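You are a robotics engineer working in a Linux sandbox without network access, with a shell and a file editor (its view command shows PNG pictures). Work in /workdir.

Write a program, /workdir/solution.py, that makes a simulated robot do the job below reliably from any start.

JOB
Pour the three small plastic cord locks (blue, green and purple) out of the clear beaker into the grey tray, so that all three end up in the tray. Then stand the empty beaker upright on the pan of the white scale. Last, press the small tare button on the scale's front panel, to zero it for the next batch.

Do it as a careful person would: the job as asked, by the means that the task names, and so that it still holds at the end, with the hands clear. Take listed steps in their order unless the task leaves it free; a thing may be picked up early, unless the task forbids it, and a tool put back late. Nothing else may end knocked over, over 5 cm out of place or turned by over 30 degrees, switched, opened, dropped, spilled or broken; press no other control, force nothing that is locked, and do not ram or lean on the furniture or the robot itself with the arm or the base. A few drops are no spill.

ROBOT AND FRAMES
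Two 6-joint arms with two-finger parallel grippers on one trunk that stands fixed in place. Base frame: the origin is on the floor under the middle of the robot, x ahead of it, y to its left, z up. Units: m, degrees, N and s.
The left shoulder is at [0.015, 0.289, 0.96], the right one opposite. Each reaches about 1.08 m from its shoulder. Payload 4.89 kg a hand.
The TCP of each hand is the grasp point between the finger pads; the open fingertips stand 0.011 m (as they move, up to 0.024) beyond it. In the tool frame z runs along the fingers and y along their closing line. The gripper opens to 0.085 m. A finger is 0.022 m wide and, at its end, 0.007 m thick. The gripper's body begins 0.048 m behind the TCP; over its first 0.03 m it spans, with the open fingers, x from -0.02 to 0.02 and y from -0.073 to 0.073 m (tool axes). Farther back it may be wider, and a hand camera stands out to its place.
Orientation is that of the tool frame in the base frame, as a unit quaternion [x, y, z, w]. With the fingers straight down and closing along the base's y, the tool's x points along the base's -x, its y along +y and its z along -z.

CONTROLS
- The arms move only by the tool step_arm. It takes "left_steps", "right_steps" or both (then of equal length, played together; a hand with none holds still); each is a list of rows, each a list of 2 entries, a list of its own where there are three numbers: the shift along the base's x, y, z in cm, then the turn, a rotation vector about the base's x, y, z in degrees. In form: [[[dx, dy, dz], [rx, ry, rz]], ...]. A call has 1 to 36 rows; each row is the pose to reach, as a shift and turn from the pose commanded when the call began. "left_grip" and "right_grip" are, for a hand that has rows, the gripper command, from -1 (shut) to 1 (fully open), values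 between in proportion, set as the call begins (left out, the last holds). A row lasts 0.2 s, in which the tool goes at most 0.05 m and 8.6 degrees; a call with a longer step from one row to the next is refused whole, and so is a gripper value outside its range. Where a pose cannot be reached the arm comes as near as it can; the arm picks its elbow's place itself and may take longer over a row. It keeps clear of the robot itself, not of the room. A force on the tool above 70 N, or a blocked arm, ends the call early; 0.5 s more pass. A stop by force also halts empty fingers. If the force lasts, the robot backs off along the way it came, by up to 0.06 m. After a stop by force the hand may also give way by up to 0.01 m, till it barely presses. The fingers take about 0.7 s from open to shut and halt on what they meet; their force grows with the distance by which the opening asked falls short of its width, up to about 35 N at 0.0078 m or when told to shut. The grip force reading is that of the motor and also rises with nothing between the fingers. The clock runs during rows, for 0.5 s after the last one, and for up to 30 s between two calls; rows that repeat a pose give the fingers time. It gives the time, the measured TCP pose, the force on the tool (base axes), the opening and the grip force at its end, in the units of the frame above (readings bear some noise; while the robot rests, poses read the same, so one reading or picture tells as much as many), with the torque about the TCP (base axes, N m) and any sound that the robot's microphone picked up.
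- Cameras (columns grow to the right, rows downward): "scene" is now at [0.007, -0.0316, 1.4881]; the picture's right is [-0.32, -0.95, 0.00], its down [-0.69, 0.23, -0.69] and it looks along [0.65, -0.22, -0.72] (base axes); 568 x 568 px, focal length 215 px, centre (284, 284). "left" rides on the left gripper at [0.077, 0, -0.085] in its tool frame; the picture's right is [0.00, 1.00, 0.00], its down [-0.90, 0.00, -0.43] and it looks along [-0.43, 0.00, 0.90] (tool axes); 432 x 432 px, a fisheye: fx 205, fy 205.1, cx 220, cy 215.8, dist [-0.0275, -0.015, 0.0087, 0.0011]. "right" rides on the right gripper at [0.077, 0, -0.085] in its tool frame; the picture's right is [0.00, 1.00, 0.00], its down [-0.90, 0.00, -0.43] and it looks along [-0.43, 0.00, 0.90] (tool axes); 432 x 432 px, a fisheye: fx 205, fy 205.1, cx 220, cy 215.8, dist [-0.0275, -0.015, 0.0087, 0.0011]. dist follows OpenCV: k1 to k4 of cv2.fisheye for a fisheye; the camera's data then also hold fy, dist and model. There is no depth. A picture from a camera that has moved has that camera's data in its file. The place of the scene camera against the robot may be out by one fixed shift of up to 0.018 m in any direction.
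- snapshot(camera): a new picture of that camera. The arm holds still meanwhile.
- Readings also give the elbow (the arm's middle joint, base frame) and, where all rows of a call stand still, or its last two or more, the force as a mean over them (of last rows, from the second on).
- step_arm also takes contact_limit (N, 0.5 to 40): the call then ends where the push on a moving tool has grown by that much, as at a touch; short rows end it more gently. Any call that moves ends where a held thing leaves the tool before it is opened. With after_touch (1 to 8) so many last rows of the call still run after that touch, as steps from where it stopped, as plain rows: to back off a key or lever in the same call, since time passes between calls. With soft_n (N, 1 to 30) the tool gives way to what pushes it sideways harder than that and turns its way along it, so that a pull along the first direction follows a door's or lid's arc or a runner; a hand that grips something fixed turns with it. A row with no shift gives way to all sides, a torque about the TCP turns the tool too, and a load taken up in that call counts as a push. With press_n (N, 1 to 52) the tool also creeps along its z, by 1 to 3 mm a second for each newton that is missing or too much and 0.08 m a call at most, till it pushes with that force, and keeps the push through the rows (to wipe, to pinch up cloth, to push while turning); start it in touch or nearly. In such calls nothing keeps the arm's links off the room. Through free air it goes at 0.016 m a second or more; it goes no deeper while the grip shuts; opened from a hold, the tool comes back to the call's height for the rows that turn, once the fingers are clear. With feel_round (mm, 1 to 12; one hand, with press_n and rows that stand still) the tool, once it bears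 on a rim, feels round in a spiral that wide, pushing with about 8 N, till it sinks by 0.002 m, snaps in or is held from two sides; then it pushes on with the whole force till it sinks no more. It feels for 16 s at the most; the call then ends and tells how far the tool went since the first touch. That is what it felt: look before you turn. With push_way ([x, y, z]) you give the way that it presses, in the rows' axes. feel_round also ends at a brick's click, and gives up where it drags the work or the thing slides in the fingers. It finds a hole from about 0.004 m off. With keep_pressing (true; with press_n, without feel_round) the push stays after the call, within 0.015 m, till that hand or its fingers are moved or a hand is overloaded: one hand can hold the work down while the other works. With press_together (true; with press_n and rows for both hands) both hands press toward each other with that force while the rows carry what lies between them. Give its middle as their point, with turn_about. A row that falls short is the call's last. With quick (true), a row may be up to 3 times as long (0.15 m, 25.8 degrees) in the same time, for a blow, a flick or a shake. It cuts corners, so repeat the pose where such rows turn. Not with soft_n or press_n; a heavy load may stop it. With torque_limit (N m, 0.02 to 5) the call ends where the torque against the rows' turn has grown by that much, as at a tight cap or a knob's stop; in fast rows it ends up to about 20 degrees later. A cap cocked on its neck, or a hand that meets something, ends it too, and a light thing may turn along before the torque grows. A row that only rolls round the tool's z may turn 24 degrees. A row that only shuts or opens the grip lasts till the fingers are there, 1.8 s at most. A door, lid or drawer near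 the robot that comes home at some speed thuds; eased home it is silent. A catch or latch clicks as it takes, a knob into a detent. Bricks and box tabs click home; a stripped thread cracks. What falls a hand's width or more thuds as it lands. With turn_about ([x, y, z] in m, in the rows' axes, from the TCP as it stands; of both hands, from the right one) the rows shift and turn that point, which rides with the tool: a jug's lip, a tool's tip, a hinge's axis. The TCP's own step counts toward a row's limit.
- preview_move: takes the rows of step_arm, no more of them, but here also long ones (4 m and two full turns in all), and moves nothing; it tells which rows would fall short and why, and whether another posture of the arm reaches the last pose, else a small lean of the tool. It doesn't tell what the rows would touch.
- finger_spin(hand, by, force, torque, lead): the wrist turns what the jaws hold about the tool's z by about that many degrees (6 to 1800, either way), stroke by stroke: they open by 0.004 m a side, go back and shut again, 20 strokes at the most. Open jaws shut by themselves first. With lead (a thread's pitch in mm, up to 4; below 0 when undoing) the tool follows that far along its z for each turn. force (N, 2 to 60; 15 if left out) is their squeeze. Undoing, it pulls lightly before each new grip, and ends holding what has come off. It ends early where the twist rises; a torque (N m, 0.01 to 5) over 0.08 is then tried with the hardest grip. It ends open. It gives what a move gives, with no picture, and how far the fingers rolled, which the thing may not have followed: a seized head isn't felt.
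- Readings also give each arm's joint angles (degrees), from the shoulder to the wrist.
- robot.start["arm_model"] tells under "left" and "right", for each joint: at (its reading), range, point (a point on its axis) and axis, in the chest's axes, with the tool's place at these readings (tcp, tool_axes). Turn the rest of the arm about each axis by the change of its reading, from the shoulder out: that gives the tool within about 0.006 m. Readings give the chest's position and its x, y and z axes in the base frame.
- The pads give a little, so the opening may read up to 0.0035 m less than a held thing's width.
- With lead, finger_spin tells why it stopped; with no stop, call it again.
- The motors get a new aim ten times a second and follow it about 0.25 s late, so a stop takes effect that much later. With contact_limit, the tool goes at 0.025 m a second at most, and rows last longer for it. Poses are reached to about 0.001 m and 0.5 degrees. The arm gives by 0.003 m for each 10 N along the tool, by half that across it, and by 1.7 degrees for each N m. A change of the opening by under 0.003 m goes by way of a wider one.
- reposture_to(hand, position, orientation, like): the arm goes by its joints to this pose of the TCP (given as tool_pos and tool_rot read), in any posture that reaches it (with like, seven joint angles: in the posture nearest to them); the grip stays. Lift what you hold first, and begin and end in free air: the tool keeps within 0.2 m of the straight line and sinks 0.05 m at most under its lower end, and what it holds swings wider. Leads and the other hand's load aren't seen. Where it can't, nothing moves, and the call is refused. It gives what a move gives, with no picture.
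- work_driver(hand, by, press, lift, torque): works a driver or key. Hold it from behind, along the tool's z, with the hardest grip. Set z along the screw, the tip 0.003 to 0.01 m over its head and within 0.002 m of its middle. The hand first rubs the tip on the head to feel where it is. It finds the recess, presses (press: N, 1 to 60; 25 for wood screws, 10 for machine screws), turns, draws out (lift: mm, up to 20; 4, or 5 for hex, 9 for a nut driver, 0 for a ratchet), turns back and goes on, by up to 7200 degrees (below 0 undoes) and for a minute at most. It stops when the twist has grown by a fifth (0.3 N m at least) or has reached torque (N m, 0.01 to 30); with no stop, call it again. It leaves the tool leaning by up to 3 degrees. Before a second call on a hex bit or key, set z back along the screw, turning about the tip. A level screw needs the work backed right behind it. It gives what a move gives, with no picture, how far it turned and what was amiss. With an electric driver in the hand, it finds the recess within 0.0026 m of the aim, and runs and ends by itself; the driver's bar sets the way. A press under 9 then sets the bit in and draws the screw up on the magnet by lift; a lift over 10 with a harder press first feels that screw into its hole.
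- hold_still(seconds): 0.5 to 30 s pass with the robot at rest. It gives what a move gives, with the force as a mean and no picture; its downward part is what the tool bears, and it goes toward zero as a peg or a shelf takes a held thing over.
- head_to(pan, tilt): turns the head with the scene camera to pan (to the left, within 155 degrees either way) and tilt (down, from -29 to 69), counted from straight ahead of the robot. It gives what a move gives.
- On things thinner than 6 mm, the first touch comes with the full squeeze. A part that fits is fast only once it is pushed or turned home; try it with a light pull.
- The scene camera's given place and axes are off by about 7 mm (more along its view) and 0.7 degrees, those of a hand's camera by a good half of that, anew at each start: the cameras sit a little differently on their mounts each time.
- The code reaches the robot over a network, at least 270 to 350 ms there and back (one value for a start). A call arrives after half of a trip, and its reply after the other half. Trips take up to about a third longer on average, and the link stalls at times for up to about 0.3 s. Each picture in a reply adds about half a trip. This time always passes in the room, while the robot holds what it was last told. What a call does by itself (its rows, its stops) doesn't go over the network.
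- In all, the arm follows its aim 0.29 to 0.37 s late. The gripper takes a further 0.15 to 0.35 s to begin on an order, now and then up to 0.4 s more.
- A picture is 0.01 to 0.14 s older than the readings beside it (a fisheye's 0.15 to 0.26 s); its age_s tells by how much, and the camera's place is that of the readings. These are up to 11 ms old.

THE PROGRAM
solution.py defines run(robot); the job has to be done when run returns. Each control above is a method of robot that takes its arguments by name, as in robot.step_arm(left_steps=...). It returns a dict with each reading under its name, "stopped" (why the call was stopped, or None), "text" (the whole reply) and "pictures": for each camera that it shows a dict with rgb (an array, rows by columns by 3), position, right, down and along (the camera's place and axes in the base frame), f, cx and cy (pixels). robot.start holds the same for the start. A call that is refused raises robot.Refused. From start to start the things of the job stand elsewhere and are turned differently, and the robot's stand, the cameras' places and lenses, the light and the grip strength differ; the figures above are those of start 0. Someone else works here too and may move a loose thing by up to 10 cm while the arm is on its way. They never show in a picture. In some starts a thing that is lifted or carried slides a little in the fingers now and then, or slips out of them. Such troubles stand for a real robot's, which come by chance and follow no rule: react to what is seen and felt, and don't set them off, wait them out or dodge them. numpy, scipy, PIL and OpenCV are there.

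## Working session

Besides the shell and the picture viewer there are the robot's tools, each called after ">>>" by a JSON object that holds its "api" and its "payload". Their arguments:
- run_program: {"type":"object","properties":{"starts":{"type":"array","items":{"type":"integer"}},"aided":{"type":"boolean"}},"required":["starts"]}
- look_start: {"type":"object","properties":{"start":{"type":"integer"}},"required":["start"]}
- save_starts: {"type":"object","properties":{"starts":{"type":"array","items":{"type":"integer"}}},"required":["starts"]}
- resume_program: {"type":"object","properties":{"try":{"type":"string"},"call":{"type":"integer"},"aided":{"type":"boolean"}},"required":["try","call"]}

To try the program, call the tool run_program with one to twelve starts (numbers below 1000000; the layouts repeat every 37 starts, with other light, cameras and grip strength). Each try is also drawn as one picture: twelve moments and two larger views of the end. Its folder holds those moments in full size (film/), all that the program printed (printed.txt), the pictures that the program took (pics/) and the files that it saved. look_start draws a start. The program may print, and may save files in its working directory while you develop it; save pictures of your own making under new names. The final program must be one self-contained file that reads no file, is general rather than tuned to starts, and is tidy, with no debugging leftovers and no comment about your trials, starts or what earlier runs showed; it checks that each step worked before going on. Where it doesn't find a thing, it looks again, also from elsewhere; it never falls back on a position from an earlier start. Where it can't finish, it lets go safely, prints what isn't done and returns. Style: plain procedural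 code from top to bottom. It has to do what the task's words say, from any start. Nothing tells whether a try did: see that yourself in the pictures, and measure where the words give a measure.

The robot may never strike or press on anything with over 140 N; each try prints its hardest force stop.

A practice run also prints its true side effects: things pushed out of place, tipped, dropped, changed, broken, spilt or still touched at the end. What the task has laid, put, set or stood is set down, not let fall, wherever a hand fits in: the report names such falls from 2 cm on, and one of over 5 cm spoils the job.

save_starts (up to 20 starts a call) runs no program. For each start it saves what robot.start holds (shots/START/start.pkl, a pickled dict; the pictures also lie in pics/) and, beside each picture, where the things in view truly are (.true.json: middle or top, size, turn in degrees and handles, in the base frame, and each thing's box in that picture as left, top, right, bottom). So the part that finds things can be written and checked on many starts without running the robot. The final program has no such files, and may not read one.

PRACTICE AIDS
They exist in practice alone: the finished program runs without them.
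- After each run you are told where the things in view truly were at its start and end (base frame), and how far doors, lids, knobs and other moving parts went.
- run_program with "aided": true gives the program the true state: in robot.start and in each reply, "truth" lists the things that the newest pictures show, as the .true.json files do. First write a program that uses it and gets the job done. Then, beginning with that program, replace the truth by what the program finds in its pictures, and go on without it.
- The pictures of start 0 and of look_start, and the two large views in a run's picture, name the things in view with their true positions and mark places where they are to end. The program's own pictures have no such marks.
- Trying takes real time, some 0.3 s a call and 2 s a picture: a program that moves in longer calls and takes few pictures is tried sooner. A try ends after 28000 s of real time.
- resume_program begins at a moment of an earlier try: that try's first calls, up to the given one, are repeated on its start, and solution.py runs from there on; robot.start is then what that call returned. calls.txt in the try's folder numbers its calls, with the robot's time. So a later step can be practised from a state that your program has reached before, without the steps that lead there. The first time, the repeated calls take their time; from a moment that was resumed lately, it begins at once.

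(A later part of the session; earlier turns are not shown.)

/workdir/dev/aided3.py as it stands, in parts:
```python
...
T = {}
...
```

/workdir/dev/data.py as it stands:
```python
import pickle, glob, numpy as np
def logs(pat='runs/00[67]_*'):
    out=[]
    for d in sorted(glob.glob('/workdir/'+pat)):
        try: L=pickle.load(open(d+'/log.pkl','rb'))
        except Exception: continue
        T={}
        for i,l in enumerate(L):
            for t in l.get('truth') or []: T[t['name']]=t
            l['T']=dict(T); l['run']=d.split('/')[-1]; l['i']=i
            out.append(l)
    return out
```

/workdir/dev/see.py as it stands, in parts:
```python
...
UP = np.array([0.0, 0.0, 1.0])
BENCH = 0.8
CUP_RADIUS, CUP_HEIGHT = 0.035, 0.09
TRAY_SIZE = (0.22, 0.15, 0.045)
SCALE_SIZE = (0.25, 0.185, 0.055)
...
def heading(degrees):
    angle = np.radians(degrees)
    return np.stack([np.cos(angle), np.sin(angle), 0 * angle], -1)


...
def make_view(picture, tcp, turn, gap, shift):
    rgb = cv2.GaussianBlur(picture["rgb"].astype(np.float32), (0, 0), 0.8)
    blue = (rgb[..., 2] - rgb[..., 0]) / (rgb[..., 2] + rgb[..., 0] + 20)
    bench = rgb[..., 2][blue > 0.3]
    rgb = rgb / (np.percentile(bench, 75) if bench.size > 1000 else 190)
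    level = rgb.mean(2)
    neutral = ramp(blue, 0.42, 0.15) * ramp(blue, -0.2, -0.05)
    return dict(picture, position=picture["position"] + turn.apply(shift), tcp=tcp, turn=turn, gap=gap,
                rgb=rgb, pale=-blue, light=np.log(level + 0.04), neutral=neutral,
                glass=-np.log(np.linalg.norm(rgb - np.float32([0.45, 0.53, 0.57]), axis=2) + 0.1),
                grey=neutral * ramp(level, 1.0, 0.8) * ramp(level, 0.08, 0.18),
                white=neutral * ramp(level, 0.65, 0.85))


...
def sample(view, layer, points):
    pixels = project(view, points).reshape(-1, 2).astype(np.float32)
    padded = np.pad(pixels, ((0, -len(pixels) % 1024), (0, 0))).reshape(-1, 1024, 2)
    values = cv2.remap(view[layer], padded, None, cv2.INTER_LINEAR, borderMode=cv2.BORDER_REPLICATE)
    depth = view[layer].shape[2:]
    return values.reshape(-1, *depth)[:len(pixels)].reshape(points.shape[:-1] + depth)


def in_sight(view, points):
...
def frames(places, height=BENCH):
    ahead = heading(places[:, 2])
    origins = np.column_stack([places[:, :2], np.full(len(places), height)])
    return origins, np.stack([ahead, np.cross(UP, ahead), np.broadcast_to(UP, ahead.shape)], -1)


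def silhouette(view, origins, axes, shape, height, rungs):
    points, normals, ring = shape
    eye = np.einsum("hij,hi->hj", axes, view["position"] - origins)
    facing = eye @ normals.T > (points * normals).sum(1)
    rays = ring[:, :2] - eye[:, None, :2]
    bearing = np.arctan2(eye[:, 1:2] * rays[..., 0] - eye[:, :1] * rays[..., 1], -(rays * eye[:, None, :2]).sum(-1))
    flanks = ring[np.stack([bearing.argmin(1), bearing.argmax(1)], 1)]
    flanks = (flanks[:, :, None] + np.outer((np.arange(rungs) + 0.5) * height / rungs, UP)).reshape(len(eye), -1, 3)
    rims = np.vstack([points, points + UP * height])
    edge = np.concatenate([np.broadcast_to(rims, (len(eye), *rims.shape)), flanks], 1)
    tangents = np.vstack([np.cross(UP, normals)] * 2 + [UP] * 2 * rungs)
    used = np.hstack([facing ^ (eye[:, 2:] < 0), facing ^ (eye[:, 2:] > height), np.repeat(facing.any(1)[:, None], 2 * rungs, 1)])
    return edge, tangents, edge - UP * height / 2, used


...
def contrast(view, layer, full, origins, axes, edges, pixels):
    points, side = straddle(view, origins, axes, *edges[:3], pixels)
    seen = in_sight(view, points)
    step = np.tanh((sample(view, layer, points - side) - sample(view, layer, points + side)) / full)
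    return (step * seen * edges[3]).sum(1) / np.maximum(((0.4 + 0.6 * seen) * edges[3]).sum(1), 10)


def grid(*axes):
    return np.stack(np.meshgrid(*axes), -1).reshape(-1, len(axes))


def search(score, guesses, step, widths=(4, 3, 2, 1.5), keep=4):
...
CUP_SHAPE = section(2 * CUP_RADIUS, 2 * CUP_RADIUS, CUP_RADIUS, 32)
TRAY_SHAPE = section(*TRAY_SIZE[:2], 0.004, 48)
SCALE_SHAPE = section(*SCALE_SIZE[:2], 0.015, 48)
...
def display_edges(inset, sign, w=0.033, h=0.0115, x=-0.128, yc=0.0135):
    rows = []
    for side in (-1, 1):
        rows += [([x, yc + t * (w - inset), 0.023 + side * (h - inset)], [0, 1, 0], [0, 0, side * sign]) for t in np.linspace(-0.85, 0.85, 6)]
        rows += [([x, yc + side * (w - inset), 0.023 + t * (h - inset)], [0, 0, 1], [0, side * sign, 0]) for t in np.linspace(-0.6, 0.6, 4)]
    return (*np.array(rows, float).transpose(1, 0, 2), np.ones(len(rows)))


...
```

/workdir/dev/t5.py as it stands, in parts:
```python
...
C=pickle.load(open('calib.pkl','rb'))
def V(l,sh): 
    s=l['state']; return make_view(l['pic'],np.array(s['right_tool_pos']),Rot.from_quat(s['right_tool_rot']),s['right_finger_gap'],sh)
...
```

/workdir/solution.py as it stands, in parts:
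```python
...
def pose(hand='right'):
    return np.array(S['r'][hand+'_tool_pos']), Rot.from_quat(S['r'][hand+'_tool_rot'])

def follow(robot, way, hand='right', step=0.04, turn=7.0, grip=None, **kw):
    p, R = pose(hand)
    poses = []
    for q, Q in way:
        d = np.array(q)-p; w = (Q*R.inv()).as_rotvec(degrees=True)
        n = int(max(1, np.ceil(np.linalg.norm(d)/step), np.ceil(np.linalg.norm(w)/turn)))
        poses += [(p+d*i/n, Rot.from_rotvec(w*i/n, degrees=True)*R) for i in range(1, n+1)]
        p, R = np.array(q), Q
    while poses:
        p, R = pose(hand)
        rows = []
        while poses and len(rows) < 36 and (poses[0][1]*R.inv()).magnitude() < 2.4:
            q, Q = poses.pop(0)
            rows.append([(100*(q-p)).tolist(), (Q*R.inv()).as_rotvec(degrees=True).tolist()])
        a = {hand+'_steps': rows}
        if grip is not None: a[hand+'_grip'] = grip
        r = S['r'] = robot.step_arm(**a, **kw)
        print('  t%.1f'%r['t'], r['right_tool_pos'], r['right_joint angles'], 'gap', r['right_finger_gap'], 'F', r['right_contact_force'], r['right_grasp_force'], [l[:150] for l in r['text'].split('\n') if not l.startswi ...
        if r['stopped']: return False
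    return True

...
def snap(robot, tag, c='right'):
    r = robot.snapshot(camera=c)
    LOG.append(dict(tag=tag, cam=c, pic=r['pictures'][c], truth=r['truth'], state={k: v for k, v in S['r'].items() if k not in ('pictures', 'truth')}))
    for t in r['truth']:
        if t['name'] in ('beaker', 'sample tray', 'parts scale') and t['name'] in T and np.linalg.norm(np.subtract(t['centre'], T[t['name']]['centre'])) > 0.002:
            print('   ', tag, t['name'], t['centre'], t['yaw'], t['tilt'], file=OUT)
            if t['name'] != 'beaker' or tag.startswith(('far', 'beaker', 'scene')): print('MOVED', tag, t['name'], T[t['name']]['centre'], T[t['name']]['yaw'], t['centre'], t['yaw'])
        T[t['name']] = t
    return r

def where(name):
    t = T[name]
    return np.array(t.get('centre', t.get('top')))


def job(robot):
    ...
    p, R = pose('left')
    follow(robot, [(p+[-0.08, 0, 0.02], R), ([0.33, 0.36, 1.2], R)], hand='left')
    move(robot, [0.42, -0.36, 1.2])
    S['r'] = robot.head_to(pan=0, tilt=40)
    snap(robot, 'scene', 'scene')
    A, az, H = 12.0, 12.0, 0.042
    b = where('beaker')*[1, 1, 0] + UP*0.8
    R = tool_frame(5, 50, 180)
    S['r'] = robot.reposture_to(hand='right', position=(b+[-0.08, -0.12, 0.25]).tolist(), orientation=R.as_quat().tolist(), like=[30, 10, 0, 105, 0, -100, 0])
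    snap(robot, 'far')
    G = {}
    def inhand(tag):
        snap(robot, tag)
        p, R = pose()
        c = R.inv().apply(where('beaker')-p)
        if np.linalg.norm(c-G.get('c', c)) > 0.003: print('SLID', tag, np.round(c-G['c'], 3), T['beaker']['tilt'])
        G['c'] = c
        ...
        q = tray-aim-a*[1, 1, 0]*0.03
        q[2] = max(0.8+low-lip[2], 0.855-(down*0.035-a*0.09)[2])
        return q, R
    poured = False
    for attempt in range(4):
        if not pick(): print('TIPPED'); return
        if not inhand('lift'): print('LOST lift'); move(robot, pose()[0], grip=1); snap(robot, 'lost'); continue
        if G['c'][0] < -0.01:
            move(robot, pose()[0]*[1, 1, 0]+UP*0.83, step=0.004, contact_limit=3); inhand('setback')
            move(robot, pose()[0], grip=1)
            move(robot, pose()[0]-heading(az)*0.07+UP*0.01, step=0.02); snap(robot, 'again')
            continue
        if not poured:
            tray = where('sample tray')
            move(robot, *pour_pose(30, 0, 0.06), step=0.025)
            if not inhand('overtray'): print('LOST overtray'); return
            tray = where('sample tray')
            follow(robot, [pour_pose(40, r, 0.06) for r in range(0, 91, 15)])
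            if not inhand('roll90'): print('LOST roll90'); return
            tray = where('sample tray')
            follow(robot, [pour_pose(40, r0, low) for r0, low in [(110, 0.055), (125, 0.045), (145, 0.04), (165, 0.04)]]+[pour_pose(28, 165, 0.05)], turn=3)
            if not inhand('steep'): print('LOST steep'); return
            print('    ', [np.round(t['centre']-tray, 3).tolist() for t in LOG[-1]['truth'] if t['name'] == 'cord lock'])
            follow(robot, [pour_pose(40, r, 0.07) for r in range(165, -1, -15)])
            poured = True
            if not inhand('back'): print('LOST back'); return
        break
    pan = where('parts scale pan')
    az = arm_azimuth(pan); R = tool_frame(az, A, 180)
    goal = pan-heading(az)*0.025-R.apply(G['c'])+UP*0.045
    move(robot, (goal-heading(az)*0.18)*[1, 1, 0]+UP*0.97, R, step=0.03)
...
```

View /workdir/pics/g.png

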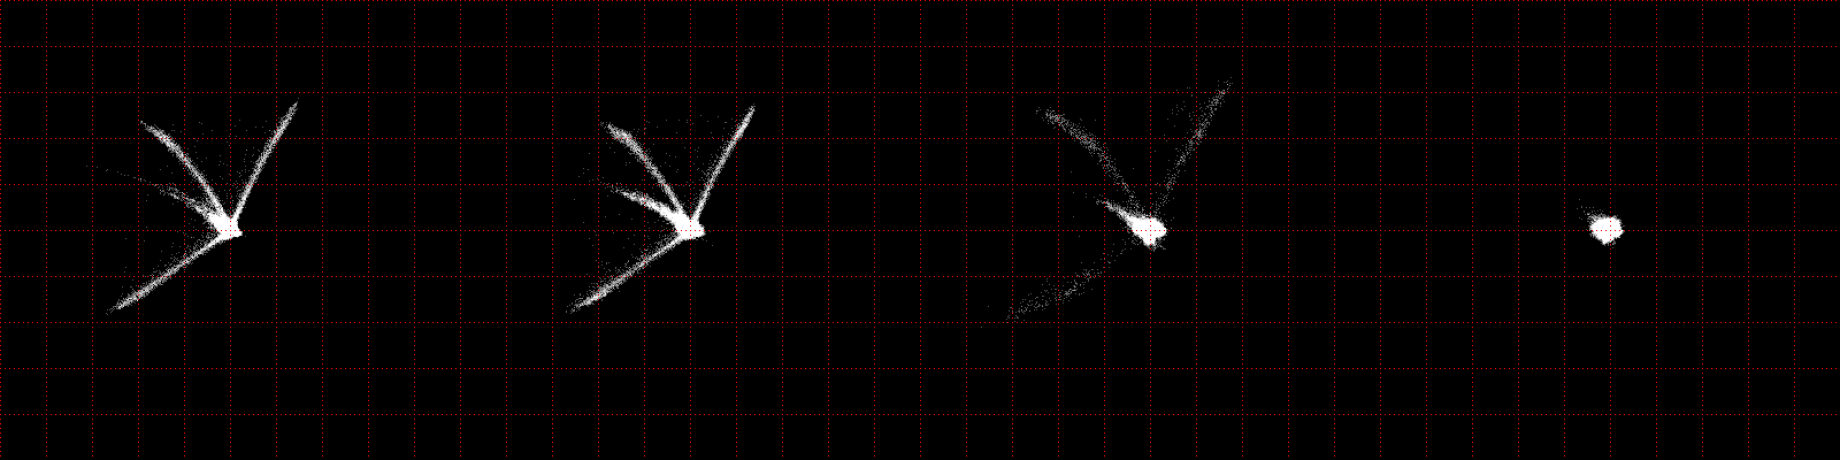

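```bash
cd /workdir/dev && cat >> see.py <<'E'


def filling(view, layer, origins, axes, inside):
    points = origins[:, None] + inside @ axes.transpose(0, 2, 1)
    seen = in_sight(view, points)
    return (sample(view, layer, points) * seen).sum(1) / np.maximum(seen.sum(1), len(inside) / 2)


def cup_score2(view, places, pixels, layer='glass', full=0.25, height=BENCH):
    place = frames(places, height)
    v = contrast(view, layer, full, *place, silhouette(view, *place, CUP_SHAPE, CUP_HEIGHT, 10), pixels)
    return v * filling(view, "bluish", *place, CUP_SHAPE[0][::2] * 0.7 + UP * 0.08)


def tray_score2(view, places, pixels):
    place = frames(places)
    v = contrast(view, "grey", 0.7, *place, silhouette(view, *place, TRAY_SHAPE, TRAY_SIZE[2], 3), pixels)
    return v * filling(view, "grey", *place, TRAY_SHAPE[0][::2] * 0.7 + UP * 0.02) ** 2


def display_score(view, places, pixels):
    place = frames(places)
    out = display_edges(0, -1); inn = display_edges(0.0033, 1)
    return contrast(view, "light", 0.5, *place, (*out[:3], np.ones((1, len(out[0])))), min(pixels, 2))


def scale_score2(view, places, pixels):
    place = frames(places)
    body = contrast(view, "neutral", 0.7, *place, silhouette(view, *place, SCALE_SHAPE, SCALE_SIZE[2], 3), pixels)
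    front = filling(view, "neutral", *place, grid([-0.128], np.linspace(-0.07, 0.07, 5), [0.012, 0.034]))
    return (0.6 * body + 0.4 * display_score(view, places, pixels)) * front
E
sed -i 's|glass=-np.log|bluish=ramp(blue, 0.1, 0.2), glass=-np.log|' see.py
cat > t6.py <<'E'
from t5 import *
from collections import defaultdict
R=defaultdict(list)
cp=lambda v,X,px:cup_score2(v,X,px,'pale',0.1)
for r in list(C)[::2]:
    D=logs('runs/'+r)
    for l in D:
        if l['tag'] not in('far','beaker0.09','beaker0.07','overtray','roll90','back','nearpan','away','normal'): continue
        v=V(l,C[r]); T=l['T']
        t=np.array(T['sample tray']['centre'][:2]+[T['sample tray']['yaw']]); p=np.array(T['parts scale pan']['top'][:2]+[8.]); b=np.array(T['beaker']['centre'][:2]+[0])
        p[:2]-=heading(8.)[:2]*0.005
        G1=grid(np.arange(0.4,1.0,0.01),np.arange(-0.4,0.4,0.01),[0])
        G2=grid(np.arange(0.4,1.1,0.02),np.arange(-0.45,0.4,0.02),np.arange(0,180,15)); G2=G2[sample(v,'grey',frames(G2)[0])>0.5]
        G3=grid(np.arange(0.5,1.2,0.015),np.arange(-0.45,0.4,0.015),np.arange(-48,49,12)); G3=G3[sample(v,'neutral',frames(G3,0.864)[0])>0.5]
        for name,f,G,tr,st,w,k in(('cup',cup_score2,G1,b,[0.004,0.004,0],(4,3,2,1.5),4),('cupP',cp,G1,b,[0.004,0.004,0],(4,3,2,1.5),4),('tray',tray_score2,G2,t,[0.008,0.008,5],(7,4,2.5,1.5),4),('scale',scale_score2,G3,p,[0.008,0.008,4],(6,4,2.5,1.5),6)):
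            if name[:3]=='cup' and not l['tag'].startswith(('far','beaker')): continue
            s,x=search(lambda X,px:f(v,X,px),G,st,w,k)
            Gf=G[np.linalg.norm((G-tr)[:,:2],axis=1)>(0.05 if name[:3]=='cup' else 0.13)]
            sf,xf=search(lambda X,px:f(v,X,px),Gf,st,w,k)
            if np.linalg.norm((xf-tr)[:2])<0.02: sf=0
            R[name,l['tag']].append([s,sf,np.linalg.norm((x-tr)[:2])*1e3,abs((x[2]-tr[2]+90)%180-90)])
for k in sorted(R):
    a=np.array(R[k]); print(*k,'score %.2f..%.2f false %.2f..%.2f err med %.1f max %.1f yaw max %.1f'%(a[:,0].min(),a[:,0].max(),a[:,1].min(),a[:,1].max(),np.median(a[:,2]),a[:,2].max(),a[:,3].max()))
E
time python t6.py
```

```text
cup beaker0.07 score 0.65..0.75 false 0.19..0.48 err med 1.3 max 2.1 yaw max 0.0
cup beaker0.09 score 0.65..0.75 false 0.24..0.37 err med 2.3 max 3.6 yaw max 0.0
cup far score 0.80..0.84 false 0.28..0.34 err med 2.1 max 2.8 yaw max 0.0
cupP beaker0.07 score 0.58..0.71 false 0.28..0.35 err med 1.3 max 2.2 yaw max 0.0
cupP beaker0.09 score 0.74..0.82 false 0.24..0.33 err med 1.1 max 2.2 yaw max 0.0
cupP far score 0.77..0.84 false 0.31..0.40 err med 1.1 max 4.9 yaw max 0.0
scale away score 0.51..0.57 false 0.16..0.32 err med 4.0 max 7.5 yaw max 1.0
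scale back score 0.47..0.52 false 0.13..0.20 err med 2.2 max 5.1 yaw max 1.0
scale beaker0.07 score 0.31..0.39 false 0.16..0.22 err med 5.8 max 10.8 yaw max 4.0
scale beaker0.09 score 0.40..0.46 false 0.12..0.23 err med 6.7 max 10.1 yaw max 3.0
scale far score 0.51..0.55 false 0.22..0.26 err med 4.0 max 6.8 yaw max 1.0
scale nearpan score 0.24..0.37 false 0.12..0.20 err med 42.3 max 45.4 yaw max 2.0
scale normal score 0.50..0.55 false 0.14..0.30 err med 4.6 max 11.2 yaw max 1.0
scale overtray score 0.46..0.51 false 0.15..0.19 err med 2.1 max 5.1 yaw max 1.0
scale roll90 score 0.33..0.46 false 0.15..0.26 err med 6.8 max 14.0 yaw max 4.0
tray away score 0.40..0.74 false 0.12..0.31 err med 2.2 max 11.0 yaw max 4.1
tray back score 0.45..0.56 false 0.10..0.21 err med 2.2 max 3.2 yaw max 1.0
tray beaker0.07 score 0.20..0.43 false 0.15..0.36 err med 33.1 max 619.2 yaw max 87.0
tray beaker0.09 score 0.34..0.51 false 0.13..0.25 err med 6.7 max 12.5 yaw max 2.2
tray far score 0.61..0.71 false 0.11..0.17 err med 2.2 max 5.0 yaw max 0.5
tray nearpan score 0.06..0.15 false 0.05..0.12 err med 138.1 max 247.8 yaw max 89.8
tray normal score 0.59..0.79 false 0.12..0.26 err med 4.1 max 5.1 yaw max 1.0
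tray overtray score 0.26..0.47 false 0.09..0.22 err med 2.2 max 48.4 yaw max 89.6
tray roll90 score 0.22..0.62 false 0.14..0.31 err med 2.2 max 584.7 yaw max 31.5
real	2m43.428s
user	2m33.139s
sys	0m12.497s
```

```bash
cd /workdir && grep -h -i "contact\|touch\|stopp" runs/007_start{2,8,13}/moves.txt | cut -c1-330; python - <<'E'
import sys; sys.path.insert(0,'dev')
from data import logs
for l in logs('runs/007_start1[023]'):
    if l['tag'] in('down','setback'): print(l['state']['stopped'], l['state']['right_contact_force'], l['state']['right_tool_pos'], l['T']['beaker']['centre'],l['state'].get('heard'))
E
tail -22 runs/007_start8/moves.txt | cut -c1-200
```

```text
  t62.2 [0.9364, -0.0079, 0.9061] [17.1, 60.1, 0.0, 47.3, 5.5, -89.5, 0.0] gap 0.0679 F [0.3, 0.4, -0.2] 41.4 ["stopped in row 17 (right hand): the force on the tool changed by as much as was asked; the commanded pose now lies on the row's line, as far along as "]
  t85.5 [0.8121, -0.0746, 0.8419] [16.2, 47.2, 0.0, 76.8, 145.5, 92.9, 7.8] gap 0.0002 F [-2.6, 0.6, -0.2] 31.9 ['heard: click', "stopped in row 11 (right hand): the force on the tool changed by as much as was asked; the commanded pose now lies on the row's line, as far along as "]
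  t59.7 [0.8867, -0.0602, 0.9143] [14.8, 49.6, 0.0, 66.3, 13.6, -89.3, -0.3] gap 0.0664 F [0.1, 0.2, -0.6] 32.7 ["stopped in row 14 (right hand): the force on the tool changed by as much as was asked; the commanded pose now lies on the row's line, as far along as "]
  t82.0 [0.7618, -0.1248, 0.8402] [13.3, 40.0, 0.0, 91.0, 152.6, 91.8, 4.7] gap 0.0001 F [-2.5, 0.1, 0.1] 27.4 ['heard: click', "stopped in row 10 (right hand): the force on the tool changed by as much as was asked; the commanded pose now lies on the row's line, as far along as "]
  t58.3 [0.9901, -0.0586, 0.9239] [13.4, 65.3, 0.0, 34.4, -2.3, -89.4, -0.1] gap 0.0663 F [0.3, -0.1, 0.5] 24.6 ["stopped in row 11 (right hand): the force on the tool changed by as much as was asked; the commanded pose now lies on the row's line, as far along as "]
  t81.2 [0.8617, -0.1249, 0.8402] [11.7, 50.3, 0.0, 70.9, 143.0, 91.7, 3.0] gap 0.0 F [-2.2, -0.1, -0.2] 19.9 ['heard: click', "stopped in row 10 (right hand): the force on the tool changed by as much as was asked; the commanded pose now lies on the row's line, as far along as "]
stopped in row 16 (right hand): the force on the tool changed by as much as was asked; the commanded pose now lies on the row's line, as far along as the tool got [-0.2, 0.0, 0.6] [0.933, -0.0588, 0.907] [0.935, -0.058, 0.909] None
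stopped in row 24 (right hand): the force on the tool changed by as much as was asked; the commanded pose now lies on the row's line, as far along as the tool got [0.1, -0.2, 1.6] [0.5804, 0.1489, 0.86] [0.581, 0.149, 0.845] None
stopped in row 14 (right hand): the force on the tool changed by as much as was asked; the commanded pose now lies on the row's line, as far along as the tool got [-0.6, 0.2, 1.3] [0.889, -0.057, 0.9136] [0.883, -0.059, 0.912] None
stopped in row 11 (right hand): the force on the tool changed by as much as was asked; the commanded pose now lies on the row's line, as far along as the tool got [0.3, -0.1, 0.5] [0.9901, -0.0586, 0.9239] [0.986, -0.06, 0.914] None
    steep beaker [0.649, -0.094, 0.907] 127.0 132
  t48.1 [0.5822, -0.0777, 0.9462] [22.4, 20.0, 0.0, 97.4, -12.8, -93.9, 33.5] gap 0.0664 F [0.3, -0.3, 0.5] 32.8 []
  t50.3 [0.5889, -0.122, 0.951] [16.3, 17.0, 0.0, 100.9, -12.2, -89.2, -0.5] gap 0.0664 F [0.6, 0.0, -0.7] 33.2 []
    back beaker [0.587, -0.123, 0.949] -89.0 23
  t52.8 [0.71, -0.1062, 0.9703] [14.9, 24.2, 0.0, 101.6, 24.0, -89.4, -0.3] gap 0.0664 F [0.4, -0.5, 0.1] 33.2 []
    nearpan beaker [0.709, -0.106, 0.968] -92.0 6
  t55.6 [0.8872, -0.0589, 0.9597] [14.9, 47.0, 0.0, 64.3, 9.4, -89.4, -0.3] gap 0.0664 F [-0.6, -0.2, -0.5] 32.7 []
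    overpan beaker [0.887, -0.059, 0.958] -92.0 6
  t59.7 [0.8867, -0.0602, 0.9143] [14.8, 49.6, 0.0, 66.3, 13.6, -89.3, -0.3] gap 0.0664 F [0.1, 0.2, -0.6] 32.7 ["stopped in row 14 (right hand): the force on the tool changed by as much as was asked;
    down beaker [0.886, -0.06, 0.912] -92.0 5
  t61.8 [0.8862, -0.0608, 0.9142] [14.7, 49.5, 0.0, 66.7, 13.9, -89.1, 0.2] gap 0.0852 F [-0.7, 0.0, 0.0] 0.1 []
  t63.8 [0.7996, -0.0834, 0.9295] [14.7, 37.7, 0.0, 86.1, 21.5, -89.1, 0.2] gap 0.0852 F [-0.1, -0.2, 0.5] 0.0 []
    off beaker [0.887, -0.06, 0.909] -91.0 0
  t66.7 [0.6223, -0.1501, 1.1008] [12.2, 10.6, 0.0, 87.6, -26.9, -87.4, -2.1] gap 0.0852 F [0.5, -0.6, 0.0] 0.1 []
  t74.8 [0.7688, -0.124, 0.9082] [14.0, 37.0, 0.0, 101.0, 182.9, 94.5, 4.3] gap 0.0001 F [-0.1, 0.1, -0.4] 30.4 []
  t77.1 [0.7459, -0.1277, 0.8824] [13.4, 34.7, 0.0, 93.4, 150.3, 92.0, 5.2] gap 0.0001 F [-0.1, 0.5, 0.1] 30.8 []
  t79.1 [0.7477, -0.1268, 0.8405] [13.5, 38.6, 0.0, 93.7, 154.0, 92.4, 5.2] gap 0.0001 F [0.5, -0.9, 0.1] 30.5 []
  t82.0 [0.7618, -0.1248, 0.8402] [13.3, 40.0, 0.0, 91.0, 152.6, 91.8, 4.7] gap 0.0001 F [-2.5, 0.1, 0.1] 27.4 ['heard: click', "stopped in row 10 (right hand): the force on the tool changed by as muc
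  t83.2 [0.7471, -0.1286, 0.8417] [13.3, 38.3, 0.0, 94.3, 154.8, 91.9, 4.7] gap 0.0001 F [0.6, 0.6, 0.4] 31.1 []
  t85.0 [0.7691, -0.1226, 0.9072] [14.1, 37.1, 0.0, 100.7, 182.6, 94.5, 4.4] gap 0.0001 F [1.4, -0.6, 0.4] 30.6 []
    after sample tray [0.624, -0.109, 0.822] -2.0 0
  t87.9 [0.5989, -0.2, 1.0998] [9.3, -2.8, 0.0, 120.8, 163.1, 91.0, 0.9] gap 0.0001 F [1.0, -0.7, 0.4] 31.1 []
```

```bash
cd /workdir/dev && cat > sol.py <<'E'
"""Pour the cord locks from the beaker into the tray, stand the beaker on the scale and tare the scale.

The right arm does the work and finds everything with its hand camera, by fitting outlines of known
size to the picture. A place is (x, y, turn in degrees) on the bench. A hold is (height of the grasp
over the beaker's foot, offset of its axis from the grasp point, lean of its axis in the tool frame).
"""
from types import SimpleNamespace

import cv2
import numpy as np
from scipy.spatial.transform import Rotation

UP = np.array([0.0, 0.0, 1.0])
BENCH = 0.8
BEAKER_RADIUS, BEAKER_HEIGHT = 0.0345, 0.089
TRAY_SIZE = np.array([0.22, 0.15, 0.045])
SCALE_SIZE = np.array([0.25, 0.185, 0.055])
PAN = np.array([0.005, 0.0, 0.064])
DISPLAY, DISPLAY_HALF, DISPLAY_FRAME = np.array([-0.126, 0.014, 0.023]), (0.033, 0.0115), 0.0033
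BUTTON = np.array([-0.1344, -0.052, 0.023])
ONE_DIGIT_INK = 0.0245
LOCK_HUES = {"blue": 128, "green": 213, "purple": 64}

SHOULDER, WRIST_OFFSET = np.array([0.06, -0.42]), 0.127
CAMERA = np.array([0.077, 0.0, -0.085])
FINGER_EDGE = np.array([-0.011, 0.0, 0.024])
LINK_HOLES = np.array([[0.018, 0.0011 + side * y, z] for side in (-1, 1) for y, z in ((0.0292, -0.057), (0.0238, -0.0635))])
CAMERA_ABOVE, CAMERA_BELOW = [30, 10, 0, 105, 0, -100, 0], [10, 10, 0, 90, 120, 90, 0]
GRASP_HEIGHT, GRASP_PITCH, CARRY_HEIGHT = 0.042, 12.0, 0.15
OVERVIEWS = [([0.52, -0.02, 1.08], 5, 50), ([0.5, 0.1, 1.05], 10, 48), ([0.55, -0.16, 1.08], 8, 45), ([0.66, 0.0, 1.06], 15, 42)]


class Stuck(Exception):
    """The job cannot be carried on."""


class Slipped(Exception):
    """The beaker has left the fingers."""


# Geometry


def heading(degrees):
    angle = np.radians(degrees)
    return np.stack([np.cos(angle), np.sin(angle), 0 * angle], -1)


def grid(*axes):
    return np.stack(np.meshgrid(*axes), -1).reshape(-1, len(axes))


def ramp(value, zero, one):
    return np.clip((value - zero) / (one - zero), 0, 1)


def frames(places, height=BENCH):
    """Origins and axes of things that stand upright at these places."""
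    ahead = heading(places[:, 2])
    origins = np.column_stack([places[:, :2], np.full(len(places), height)])
    return origins, np.stack([ahead, np.cross(UP, ahead), np.broadcast_to(UP, ahead.shape)], -1)


def point_of(place, local=(0, 0, 0)):
    """Points given in the frame of the thing at this place, in the base frame."""
    origins, axes = frames(place[None])
    return origins[0] + np.asarray(local) @ axes[0].T


def held_frames(holds, tcp, turn):
    """Origins and axes of a beaker in these holds."""
    lean = np.radians(holds[:, 2])
    axis = np.stack([np.cos(lean), 0 * lean, np.sin(lean)], -1)
    side = np.broadcast_to([0.0, -1.0, 0.0], axis.shape)
    ahead = np.cross(side, axis)
    feet = holds[:, 1:2] * ahead - holds[:, :1] * axis
    return tcp + feet @ turn.as_matrix().T, turn.as_matrix() @ np.stack([ahead, side, axis], -1)


def section(length, width, corner, count):
    """A rounded rectangle: evenly spaced points, their normals, and a finer ring for finding its flanks."""
    angles = np.arange(721) * 0.5 + 0.25
    ring = np.sign(heading(angles)) * [length / 2 - corner, width / 2 - corner, 0] + heading(angles) * corner
    way = np.append(0, np.cumsum(np.linalg.norm(np.diff(ring, axis=0), axis=1)))
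    even = np.linspace(0, way[-1], count, endpoint=False)
    points = np.stack([np.interp(even, way, ring[:, k]) for k in range(3)], 1)
    return points, heading(np.interp(even, way, angles)), ring[:-1:10]


def gap_to(points, place, size):
    """Distance of each point from the box of this size that stands at the place."""
    origins, axes = frames(place[None])
    local = (points - origins[0]) @ axes[0] - UP * size[2] / 2
    return np.linalg.norm(np.maximum(np.abs(local) - size / 2, 0), axis=-1)


def gripper_parts(opening):
    """Points that span the two fingers and the body of the gripper, in the tool frame."""
    half, tip = opening / 2, 0.013 + 0.014 * np.sqrt(max(0, 1 - opening / 0.086))
    finger = [(half - 0.002, tip), (half + 0.012, tip), (half + 0.012, 0), (half - 0.002, -0.02),
              (half - 0.02, -0.046), (half + 0.035, -0.016), (half + 0.05, -0.046)]
    fingers = [np.array([(x, side * y, z) for x in (-0.012, 0.012) for y, z in finger]) for side in (-1, 1)]
    return fingers + [grid([-0.016, 0.016], np.linspace(-0.073, 0.073, 7), [-0.046, -0.11])]


def tool_frame(azimuth, pitch, roll=180.0):
    """Fingers along the azimuth, pitched down; roll 180 has the camera above the hand, roll 0 below it."""
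    along = heading(azimuth) * np.cos(np.radians(pitch)) - UP * np.sin(np.radians(pitch))
    across = heading(azimuth + 90)
    level = Rotation.from_matrix(np.column_stack([np.cross(across, along), across, along]))
    return level * Rotation.from_euler("z", roll, degrees=True)


def arm_azimuth(point):
    """The direction in which the right arm stretches out to reach the point."""
    reach = point[:2] - SHOULDER
    return np.degrees(np.arctan2(reach[1], reach[0]) - np.arcsin(WRIST_OFFSET / np.linalg.norm(reach)))


BEAKER_SHAPE = section(2 * BEAKER_RADIUS, 2 * BEAKER_RADIUS, BEAKER_RADIUS, 48)
TRAY_SHAPE = section(*TRAY_SIZE[:2], 0.004, 48)
SCALE_SHAPE = section(*SCALE_SIZE[:2], 0.015, 48)


# Pictures


def project(view, points):
    local = (points - view["position"]) @ np.array([view["right"], view["down"], view["along"]]).T
    radius = np.hypot(local[..., 0], local[..., 1]) + 1e-9
    angle = np.arctan2(radius, local[..., 2])
    scale = angle * np.polyval([*view["dist"][::-1], 1], angle * angle) / radius
    return local[..., :2] * scale[..., None] * [view["f"], view["fy"]] + [view["cx"], view["cy"]]


def sample(layer, pixels):
    flat = pixels.reshape(-1, 2).astype(np.float32)
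    padded = np.pad(flat, ((0, -len(flat) % 1024), (0, 0))).reshape(-1, 1024, 2)
    values = cv2.remap(layer, padded, None, cv2.INTER_LINEAR, borderMode=cv2.BORDER_REPLICATE)
    return values.reshape(-1, *layer.shape[2:])[:len(flat)].reshape(pixels.shape[:-1] + layer.shape[2:])


def cover(view, mask, points):
    """A copy of the mask, cleared where the convex body spanned by the points shows."""
    pixels = project(view, np.vstack([points, (points + points[:, None]).reshape(-1, 3) / 2]))
    return cv2.fillConvexPoly(mask.copy(), cv2.convexHull(np.round(pixels).astype(np.int32)), 0)


def make_view(bot, picture):
    """The picture with its camera's corrected place, colour layers and masks of what is in sight."""
    tcp, turn = pose(bot)
    view = dict(picture, position=picture["position"] + turn.apply(bot.camera_shift), tcp=tcp, turn=turn)
    rgb = cv2.GaussianBlur(picture["rgb"].astype(np.float32), (0, 0), 0.8)
    blue = (rgb[..., 2] - rgb[..., 0]) / (rgb[..., 2] + rgb[..., 0] + 20)
    bench = rgb[..., 2][blue > 0.3]
    rgb /= np.percentile(bench, 75) if bench.size > 1000 else 190
    level = rgb.mean(2)
    neutral = ramp(blue, 0.42, 0.15) * ramp(blue, -0.2, -0.05)
    view.update(rgb=rgb, light=np.log(level + 0.04), neutral=neutral, bluish=ramp(blue, 0.1, 0.2),
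                grey=neutral * ramp(level, 1.0, 0.8) * ramp(level, 0.08, 0.18),
                glass=-np.log(np.linalg.norm(rgb - np.float32([0.45, 0.53, 0.57]), axis=2) + 0.1))
    clear = cv2.circle(np.zeros_like(level), (round(view["cx"]), round(view["cy"])), round(view["f"]), 1, -1)
    for part in gripper_parts(bot.now["right_finger_gap"]):
        clear = cover(view, clear, tcp + turn.apply(part))
    view["clear"] = view["bare"] = clear
    if bot.hold is not None:
        feet, axes = held_frames(bot.hold[None], tcp, turn)
        rim = 1.1 * BEAKER_SHAPE[0][::2]
        view["bare"] = cover(view, clear, feet + np.vstack([rim, rim + UP * BEAKER_HEIGHT]) @ axes[0].T)
    return view


def silhouette(view, origins, axes, shape, height, rungs):
    """Points on the foot, rim and flanks of a prism, their tangents, outward directions, and which bound it in the picture."""
    points, normals, ring = shape
    eye = np.einsum("hij,hi->hj", axes, view["position"] - origins)
    facing = eye @ normals.T > (points * normals).sum(1)
    rays = ring[:, :2] - eye[:, None, :2]
    bearing = np.arctan2(eye[:, 1:2] * rays[..., 0] - eye[:, :1] * rays[..., 1], -(rays * eye[:, None, :2]).sum(-1))
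    flanks = ring[np.stack([bearing.argmin(1), bearing.argmax(1)], 1)]
    flanks = flanks[:, :, None] + np.outer((np.arange(rungs) + 0.5) * height / rungs, UP)
    rims = np.vstack([points, points + UP * height])
    edge = np.concatenate([np.broadcast_to(rims, (len(eye), *rims.shape)), flanks.reshape(len(eye), -1, 3)], 1)
    tangents = np.vstack([np.cross(UP, normals)] * 2 + [UP] * 2 * rungs)
    sides = np.repeat(facing.any(1)[:, None], 2 * rungs, 1)
    return edge, tangents, edge - UP * height / 2, np.hstack([facing ^ (eye[:, 2:] < 0), facing ^ (eye[:, 2:] > height), sides])


def edge_pixels(view, origins, axes, edge, tangents, outward):
    """Where edge points show in the picture, and the edge's outward normal there."""
    back = axes.transpose(0, 2, 1)
    points = origins[:, None] + edge @ back
    across = np.cross(tangents @ back, points - view["position"])
    across *= 0.01 * np.sign((across * (outward @ back)).sum(-1, keepdims=True))
    pixels = project(view, points)
    normals = project(view, points + across) - pixels
    return pixels, normals / (np.linalg.norm(normals, axis=-1, keepdims=True) + 1e-9)


def step_across(layer, pixels, normals, width, full):
    return np.tanh((sample(layer, pixels - width * normals) - sample(layer, pixels + width * normals)) / full)


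def contrast(view, layer, full, placed, edges, width):
    """How well the layer falls off across the edges, from -1 to 1; hidden edges count for little."""
    pixels, normals = edge_pixels(view, *placed, *edges[:3])
    seen, used = sample(view["bare"], pixels), edges[3]
    steps = step_across(view[layer], pixels, normals, width, full)
    return (steps * seen * used).sum(1) / np.maximum(((0.4 + 0.6 * seen) * used).sum(1), 10)


def filling(view, layer, placed, inside):
    """The layer's mean at those inner points that are in sight."""
    pixels = project(view, placed[0][:, None] + inside @ placed[1].transpose(0, 2, 1))
    seen = sample(view["bare"], pixels)
    return (sample(view[layer], pixels) * seen).sum(1) / np.maximum(seen.sum(1), len(inside) / 3)


def search(score, guesses, step, widths, keep=4):
    """Climb from the best few guesses with ever smaller steps; gives the best score and its guess."""
    rough = np.concatenate([score(part, widths[0]) for part in np.array_split(guesses, len(guesses) // 1000 + 1)])
    moves = grid(*[(0, -size, size) if size else (0,) for size in step])
    found = []
    for _ in range(keep):
        best = guesses[rough.argmax()]
        rough[(np.abs(guesses - best) <= 3 * np.array(step)).all(1)] = -np.inf
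        for level, width in enumerate(widths):
            for _ in range(6):
                scores = score(best + moves / 2 ** level, width)
                best = best + moves[scores.argmax()] / 2 ** level
                if scores.argmax() == 0:
                    break
        found.append((scores.max(), best))
    return max(found, key=lambda pair: pair[0])


# Finding things


def beaker_outline(view, placed, width):
    return contrast(view, "glass", 0.25, placed, silhouette(view, *placed, BEAKER_SHAPE, BEAKER_HEIGHT, 14), width)


def beaker_score(view, places, width):
    placed = frames(places)
    return beaker_outline(view, placed, width) * filling(view, "bluish", placed, BEAKER_SHAPE[0][::3] * 0.7 + UP * 0.08)


def tray_score(view, places, width):
    placed = frames(places)
    outline = contrast(view, "grey", 0.7, placed, silhouette(view, *placed, TRAY_SHAPE, TRAY_SIZE[2], 3), width)
    return outline * filling(view, "grey", placed, TRAY_SHAPE[0][::2] * 0.7 + UP * 0.02) ** 2


def display_edges(inset, sign):
    """A rectangle on the scale's display, this far inside its outer edge."""
    wide, high = np.subtract(DISPLAY_HALF, inset)
    rows = []
    for side in (-1, 1):
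        rows += [(DISPLAY + [0, t * wide, side * high], [0, 1, 0], [0, 0, side * sign]) for t in np.linspace(-0.85, 0.85, 6)]
        rows += [(DISPLAY + [0, side * wide, t * high], [0, 0, 1], [0, side * sign, 0]) for t in np.linspace(-0.6, 0.6, 4)]
    return (*np.array(rows, float).transpose(1, 0, 2), np.ones(len(rows)))


def scale_score(view, places, width):
    placed = frames(places)
    body = contrast(view, "neutral", 0.7, placed, silhouette(view, *placed, SCALE_SHAPE, SCALE_SIZE[2], 3), width)
    display = contrast(view, "light", 0.5, placed, display_edges(0, -1), min(width, 2))
    front = filling(view, "neutral", placed, grid([DISPLAY[0]], np.linspace(-0.07, 0.07, 5), [0.012, 0.034]))
    return (0.6 * body + 0.4 * display) * front


def panel_score(view, places, width):
    placed = frames(places - np.column_stack([heading(places[:, 2])[:, :2] * DISPLAY[0], np.zeros(len(places))]))
    return sum(contrast(view, "light", 0.6, placed, display_edges(*edge), width) for edge in ((0, -1), (DISPLAY_FRAME, 1))) / 2


THINGS = {
    "beaker": SimpleNamespace(score=beaker_score, layer="bluish", height=0.08, spacing=0.008, turns=[0],
                              step=(0.004, 0.004, 0), widths=(4, 3, 2, 1.5), enough=0.48),
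    "tray": SimpleNamespace(score=tray_score, layer="grey", height=0.02, spacing=0.02, turns=np.arange(0, 180, 15),
                            step=(0.008, 0.008, 5), widths=(7, 4, 2.5, 1.5), enough=0.38),
    "scale": SimpleNamespace(score=scale_score, layer="neutral", height=0.06, spacing=0.015, turns=np.arange(-48, 49, 12),
                             step=(0.008, 0.008, 4), widths=(6, 4, 2.5, 1.5), enough=0.36),
}


def fit(view, name, near=None, within=0.12):
    """The best score and place for the thing, near a place or anywhere on the bench."""
    thing = THINGS[name]
    low, high = ((0.4, -0.5), (1.15, 0.4)) if near is None else (near[:2] - within, near[:2] + within)
    guesses = grid(*[np.arange(a, b, thing.spacing) for a, b in zip(low, high)], thing.turns)
    likeness = sample(view[thing.layer], project(view, frames(guesses, BENCH + thing.height)[0]))
    guesses = guesses[likeness >= min(0.5, likeness.max())]
    return search(lambda places, width: thing.score(view, places, width), guesses, thing.step, thing.widths, 6)


def find(bot, view, name):
    """Note the thing's place if the view shows it, looking first where it was last seen."""
    for near in ([bot.places[name]] if name in bot.places else []) + [None]:
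        score, place = fit(view, name, near)
        if score >= THINGS[name].enough:
            bot.places[name] = place
            return True
    return False


def has_moved(bot, view, name):
    """Whether a close view, which shows the thing only in part, speaks for another place than the known one."""
    thing, known = THINGS[name], bot.places[name]
    there, _ = search(lambda places, width: thing.score(view, places, width), known[None], np.divide(thing.step, 2), thing.widths, 1)
    best, place = fit(view, name, known)
    return best > there + 0.08 and np.linalg.norm((place - known)[:2]) > 0.02


def camera_error(view):
    """How sure, and by how much the camera sits off its given place, going by the holes in the open fingers' links."""
    spots = cv2.GaussianBlur(view["light"], (0, 0), 4) - cv2.GaussianBlur(view["light"], (0, 0), 1.5)

    def score(shifts, _):
        darkness = sample(spots, project(view, view["tcp"] + (LINK_HOLES - shifts[:, None]) @ view["turn"].as_matrix().T))
        return darkness.mean(1) + darkness.min(1)

    return search(score, grid(*[np.arange(-0.013, 0.0131, 0.0006)] * 3), [0.0003] * 3, (0, 0), 1)


def edge_directions(view):
    """For each pixel, the direction of the colour edge there as a doubled angle, whatever its contrast."""
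    rgb = view["rgb"] / np.sqrt(view["rgb"].mean(2, keepdims=True) + 0.1)
    dx, dy = cv2.Sobel(rgb, cv2.CV_32F, 1, 0) / 8, cv2.Sobel(rgb, cv2.CV_32F, 0, 1) / 8
    tensor = cv2.GaussianBlur(np.stack([dx * dx - dy * dy, 2 * dx * dy, dx * dx + dy * dy], -1).sum(2), (0, 0), 1)
    return tensor[..., :2] / (tensor[..., 2:] + 0.008 ** 2)


def measure_hold(views):
    """How the beaker sits in the fingers, from views of it against different backgrounds."""
    holds = grid(np.arange(0.027, 0.092, 0.0015), np.arange(-0.008, 0.0081, 0.004), np.arange(-50.0, 13, 2))
    first, count = views[0], len(BEAKER_SHAPE[0])
    placed = held_frames(holds, first["tcp"], first["turn"])
    edge, tangents, outward, used = silhouette(first, *placed, BEAKER_SHAPE, BEAKER_HEIGHT, 12)
    pixels, normals = edge_pixels(first, *placed, edge[:, count:], tangents[count:], outward[:, count:])
    doubled = np.stack([normals[..., 0] ** 2 - normals[..., 1] ** 2, 2 * normals[..., 0] * normals[..., 1]], -1)
    seen, far = sample(first["clear"], pixels), used[:, count:2 * count]
    scores = -3.7 * (holds[:, 1] / 0.008) ** 2
    for view in views:
        aligned = (sample(edge_directions(view), pixels) * doubled).sum(-1)[:, :count]
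        tinted = step_across(view["glass"], pixels[:, :count], normals[:, :count], 2, 0.08)
        flanks = step_across(view["glass"], pixels[:, count:], normals[:, count:], 2, 0.4) * seen[:, count:]
        rim = (0.3 * (aligned + tinted) * far + 0.22 * aligned * ~far) * seen[:, :count]
        scores += (rim.sum(1) + 6 * flanks.sum(1) / np.maximum(seen[:, count:].sum(1), 10)) / len(views)
    return holds[scores.argmax()]


def locks_in_tray(view, tray):
    """The colours of the cord locks that show through the tray's opening."""
    long, wide = TRAY_SIZE[:2] / 2 - 0.006
    pixels = project(view, point_of(tray, grid(np.arange(-long, long, 0.002), np.arange(-wide, wide, 0.002), [TRAY_SIZE[2]])))
    pixels = pixels[sample(view["bare"], pixels) > 0.99]
    if len(pixels) < 500:
        return set()
    logs = np.log(sample(view["rgb"], pixels) + 0.03)
    chroma = logs[:, 0] - logs[:, 1] + 1j * (logs[:, 2] - logs[:, 1])
    chroma -= np.median(chroma.real) + 1j * np.median(chroma.imag)
    hues = np.angle(chroma[np.abs(chroma) > 0.25], deg=True) % 360
    return {colour for colour, hue in LOCK_HUES.items() if (np.abs(hues - hue) < 11).sum() >= 8}


def stands_on_pan(view, scale):
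    """Whether the view shows the beaker upright on the pan, with all of its foot."""
    spots = point_of(scale, PAN + grid(np.arange(-0.072, 0.073, 0.006), np.arange(-0.048, 0.049, 0.006), [0])) * [1, 1, 0]
    score, _ = search(lambda places, width: beaker_outline(view, frames(places, BENCH + PAN[2]), width), spots,
                      (0.003, 0.003, 0), (4, 3, 2))
    return score > 0.45


def fit_panel(view, scale):
    """How sure, and where the scale stands, going by a close view of its display's frame."""
    front = np.append(point_of(scale, DISPLAY * [1, 0, 0])[:2], scale[2])
    guesses = front + grid(*[np.arange(-0.024, 0.0241, 0.002)] * 2, [-4, 0, 4])
    score, front = search(lambda places, width: panel_score(view, places, width), guesses, (0.001, 0.001, 1.5), (2.5, 2, 1.5))
    return score, np.append(point_of(front, DISPLAY * [-1, 0, 0])[:2], front[2])


def ink_width(view, scale):
    """How wide the writing on the display is."""
    across, heights = np.arange(-0.026, 0.026, 0.0005), np.arange(-0.005, 0.0051, 0.0005)
    spots = point_of(scale, DISPLAY + grid([0], across, heights))
    darkest = sample(view["light"], project(view, spots)).reshape(len(across), -1).min(1)
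    inked = across[darkest < (np.percentile(darkest, 85) + darkest.min()) / 2]
    return np.ptp(inked) if inked.size else np.inf


# Moving


def pose(bot, hand="right"):
    return np.array(bot.now[hand + "_tool_pos"]), Rotation.from_quat(bot.now[hand + "_tool_rot"])


def follow(bot, way, hand="right", stride=0.03, swing=7.0, grip=None, touch=None):
    """Move through the poses of the way. With touch (N), stop at a contact and tell whether there was one."""
    point, turn = pose(bot, hand)
    poses = []
    for goal, goal_turn in way:
        shift, twist = goal - point, (goal_turn * turn.inv()).as_rotvec(degrees=True)
        count = int(np.ceil(max(1, np.linalg.norm(shift) / stride, np.linalg.norm(twist) / swing)))
        poses += [(point + shift * part, Rotation.from_rotvec(twist * part, degrees=True) * turn)
                  for part in np.arange(1, count + 1) / count]
        point, turn = point + shift, goal_turn
    options = {name: value for name, value in ((hand + "_grip", grip), ("contact_limit", touch)) if value is not None}
    while poses:
        point, turn = pose(bot, hand)
        rows = []
        while poses and len(rows) < 36 and (poses[0][1] * turn.inv()).magnitude() < 2.4:
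            goal, goal_turn = poses.pop(0)
            rows.append([(100 * (goal - point)).tolist(), (goal_turn * turn.inv()).as_rotvec(degrees=True).tolist()])
        bot.now = bot.robot.step_arm(**{hand + "_steps": rows}, **options)
        if bot.hold is not None and bot.now["right_finger_gap"] < 0.055:
            raise Slipped("the beaker slipped out of the fingers")
        if bot.now["stopped"]:
            if touch is None:
                raise Stuck(bot.now["stopped"])
            return True
    return False


def move(bot, point, turn=None, **options):
    return follow(bot, [(np.array(point), pose(bot)[1] if turn is None else turn)], **options)


def set_fingers(bot, grip):
    bot.hold = None
    move(bot, pose(bot)[0], grip=grip)


def look(bot, *goal, **options):
    """Move to the pose, if one is given, and take a view."""
    if goal:
        move(bot, *goal, **options)
    return make_view(bot, bot.robot.snapshot(camera="right")["pictures"]["right"])


def rise(bot, height):
    point, _ = pose(bot)
    if point[2] < BENCH + height - 0.005:
        move(bot, [*point[:2], BENCH + height])


def turn_wrist(bot, roll, posture, poses):
    """Swing the wrist over to the other posture, at the first of the poses to which the arm finds a way."""
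    for point, azimuth, pitch in poses * 2:
        try:
            bot.now = bot.robot.reposture_to(hand="right", position=point, like=posture,
                                             orientation=tool_frame(azimuth, pitch, roll).as_quat().tolist())
        except bot.robot.Refused:
            move(bot, (pose(bot)[0] + point) / 2)
            continue
        if bot.now["stopped"]:
            raise Stuck(bot.now["stopped"])
        bot.roll = roll
        return
    raise Stuck("the arm finds no way to turn its wrist over")


def search_bench(bot, name):
    """Look for the thing from one overview after another."""
    rise(bot, CARRY_HEIGHT)
    for point, azimuth, pitch in OVERVIEWS:
        if find(bot, look(bot, point, tool_frame(azimuth, pitch + (0 if bot.roll else 20), bot.roll)), name):
            return
    raise Stuck(f"the {name} is nowhere to be seen" + (" standing upright" if name == "beaker" else ""))


def settle_on(bot, name, viewpoint):
    """Look at the thing from the viewpoint that goes with its place, until it is seen where it was expected."""
    for _ in range(5):
        expected = bot.places[name]
        view = look(bot, *viewpoint(expected))
        if not find(bot, view, name):
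            search_bench(bot, name)
        if np.linalg.norm((bot.places[name] - expected)[:2]) < 0.025:
            return view
    raise Stuck(f"the {name} is not seen twice in the same place")


# The steps of the job


def get_ready(bot):
    """Take the left hand out of the way, bring the right camera over the bench and find the three things."""
    point, turn = pose(bot, "left")
    follow(bot, [(point + [-0.08, 0, 0.02], turn), (np.array([0.33, 0.36, 1.2]), turn)], hand="left", stride=0.04)
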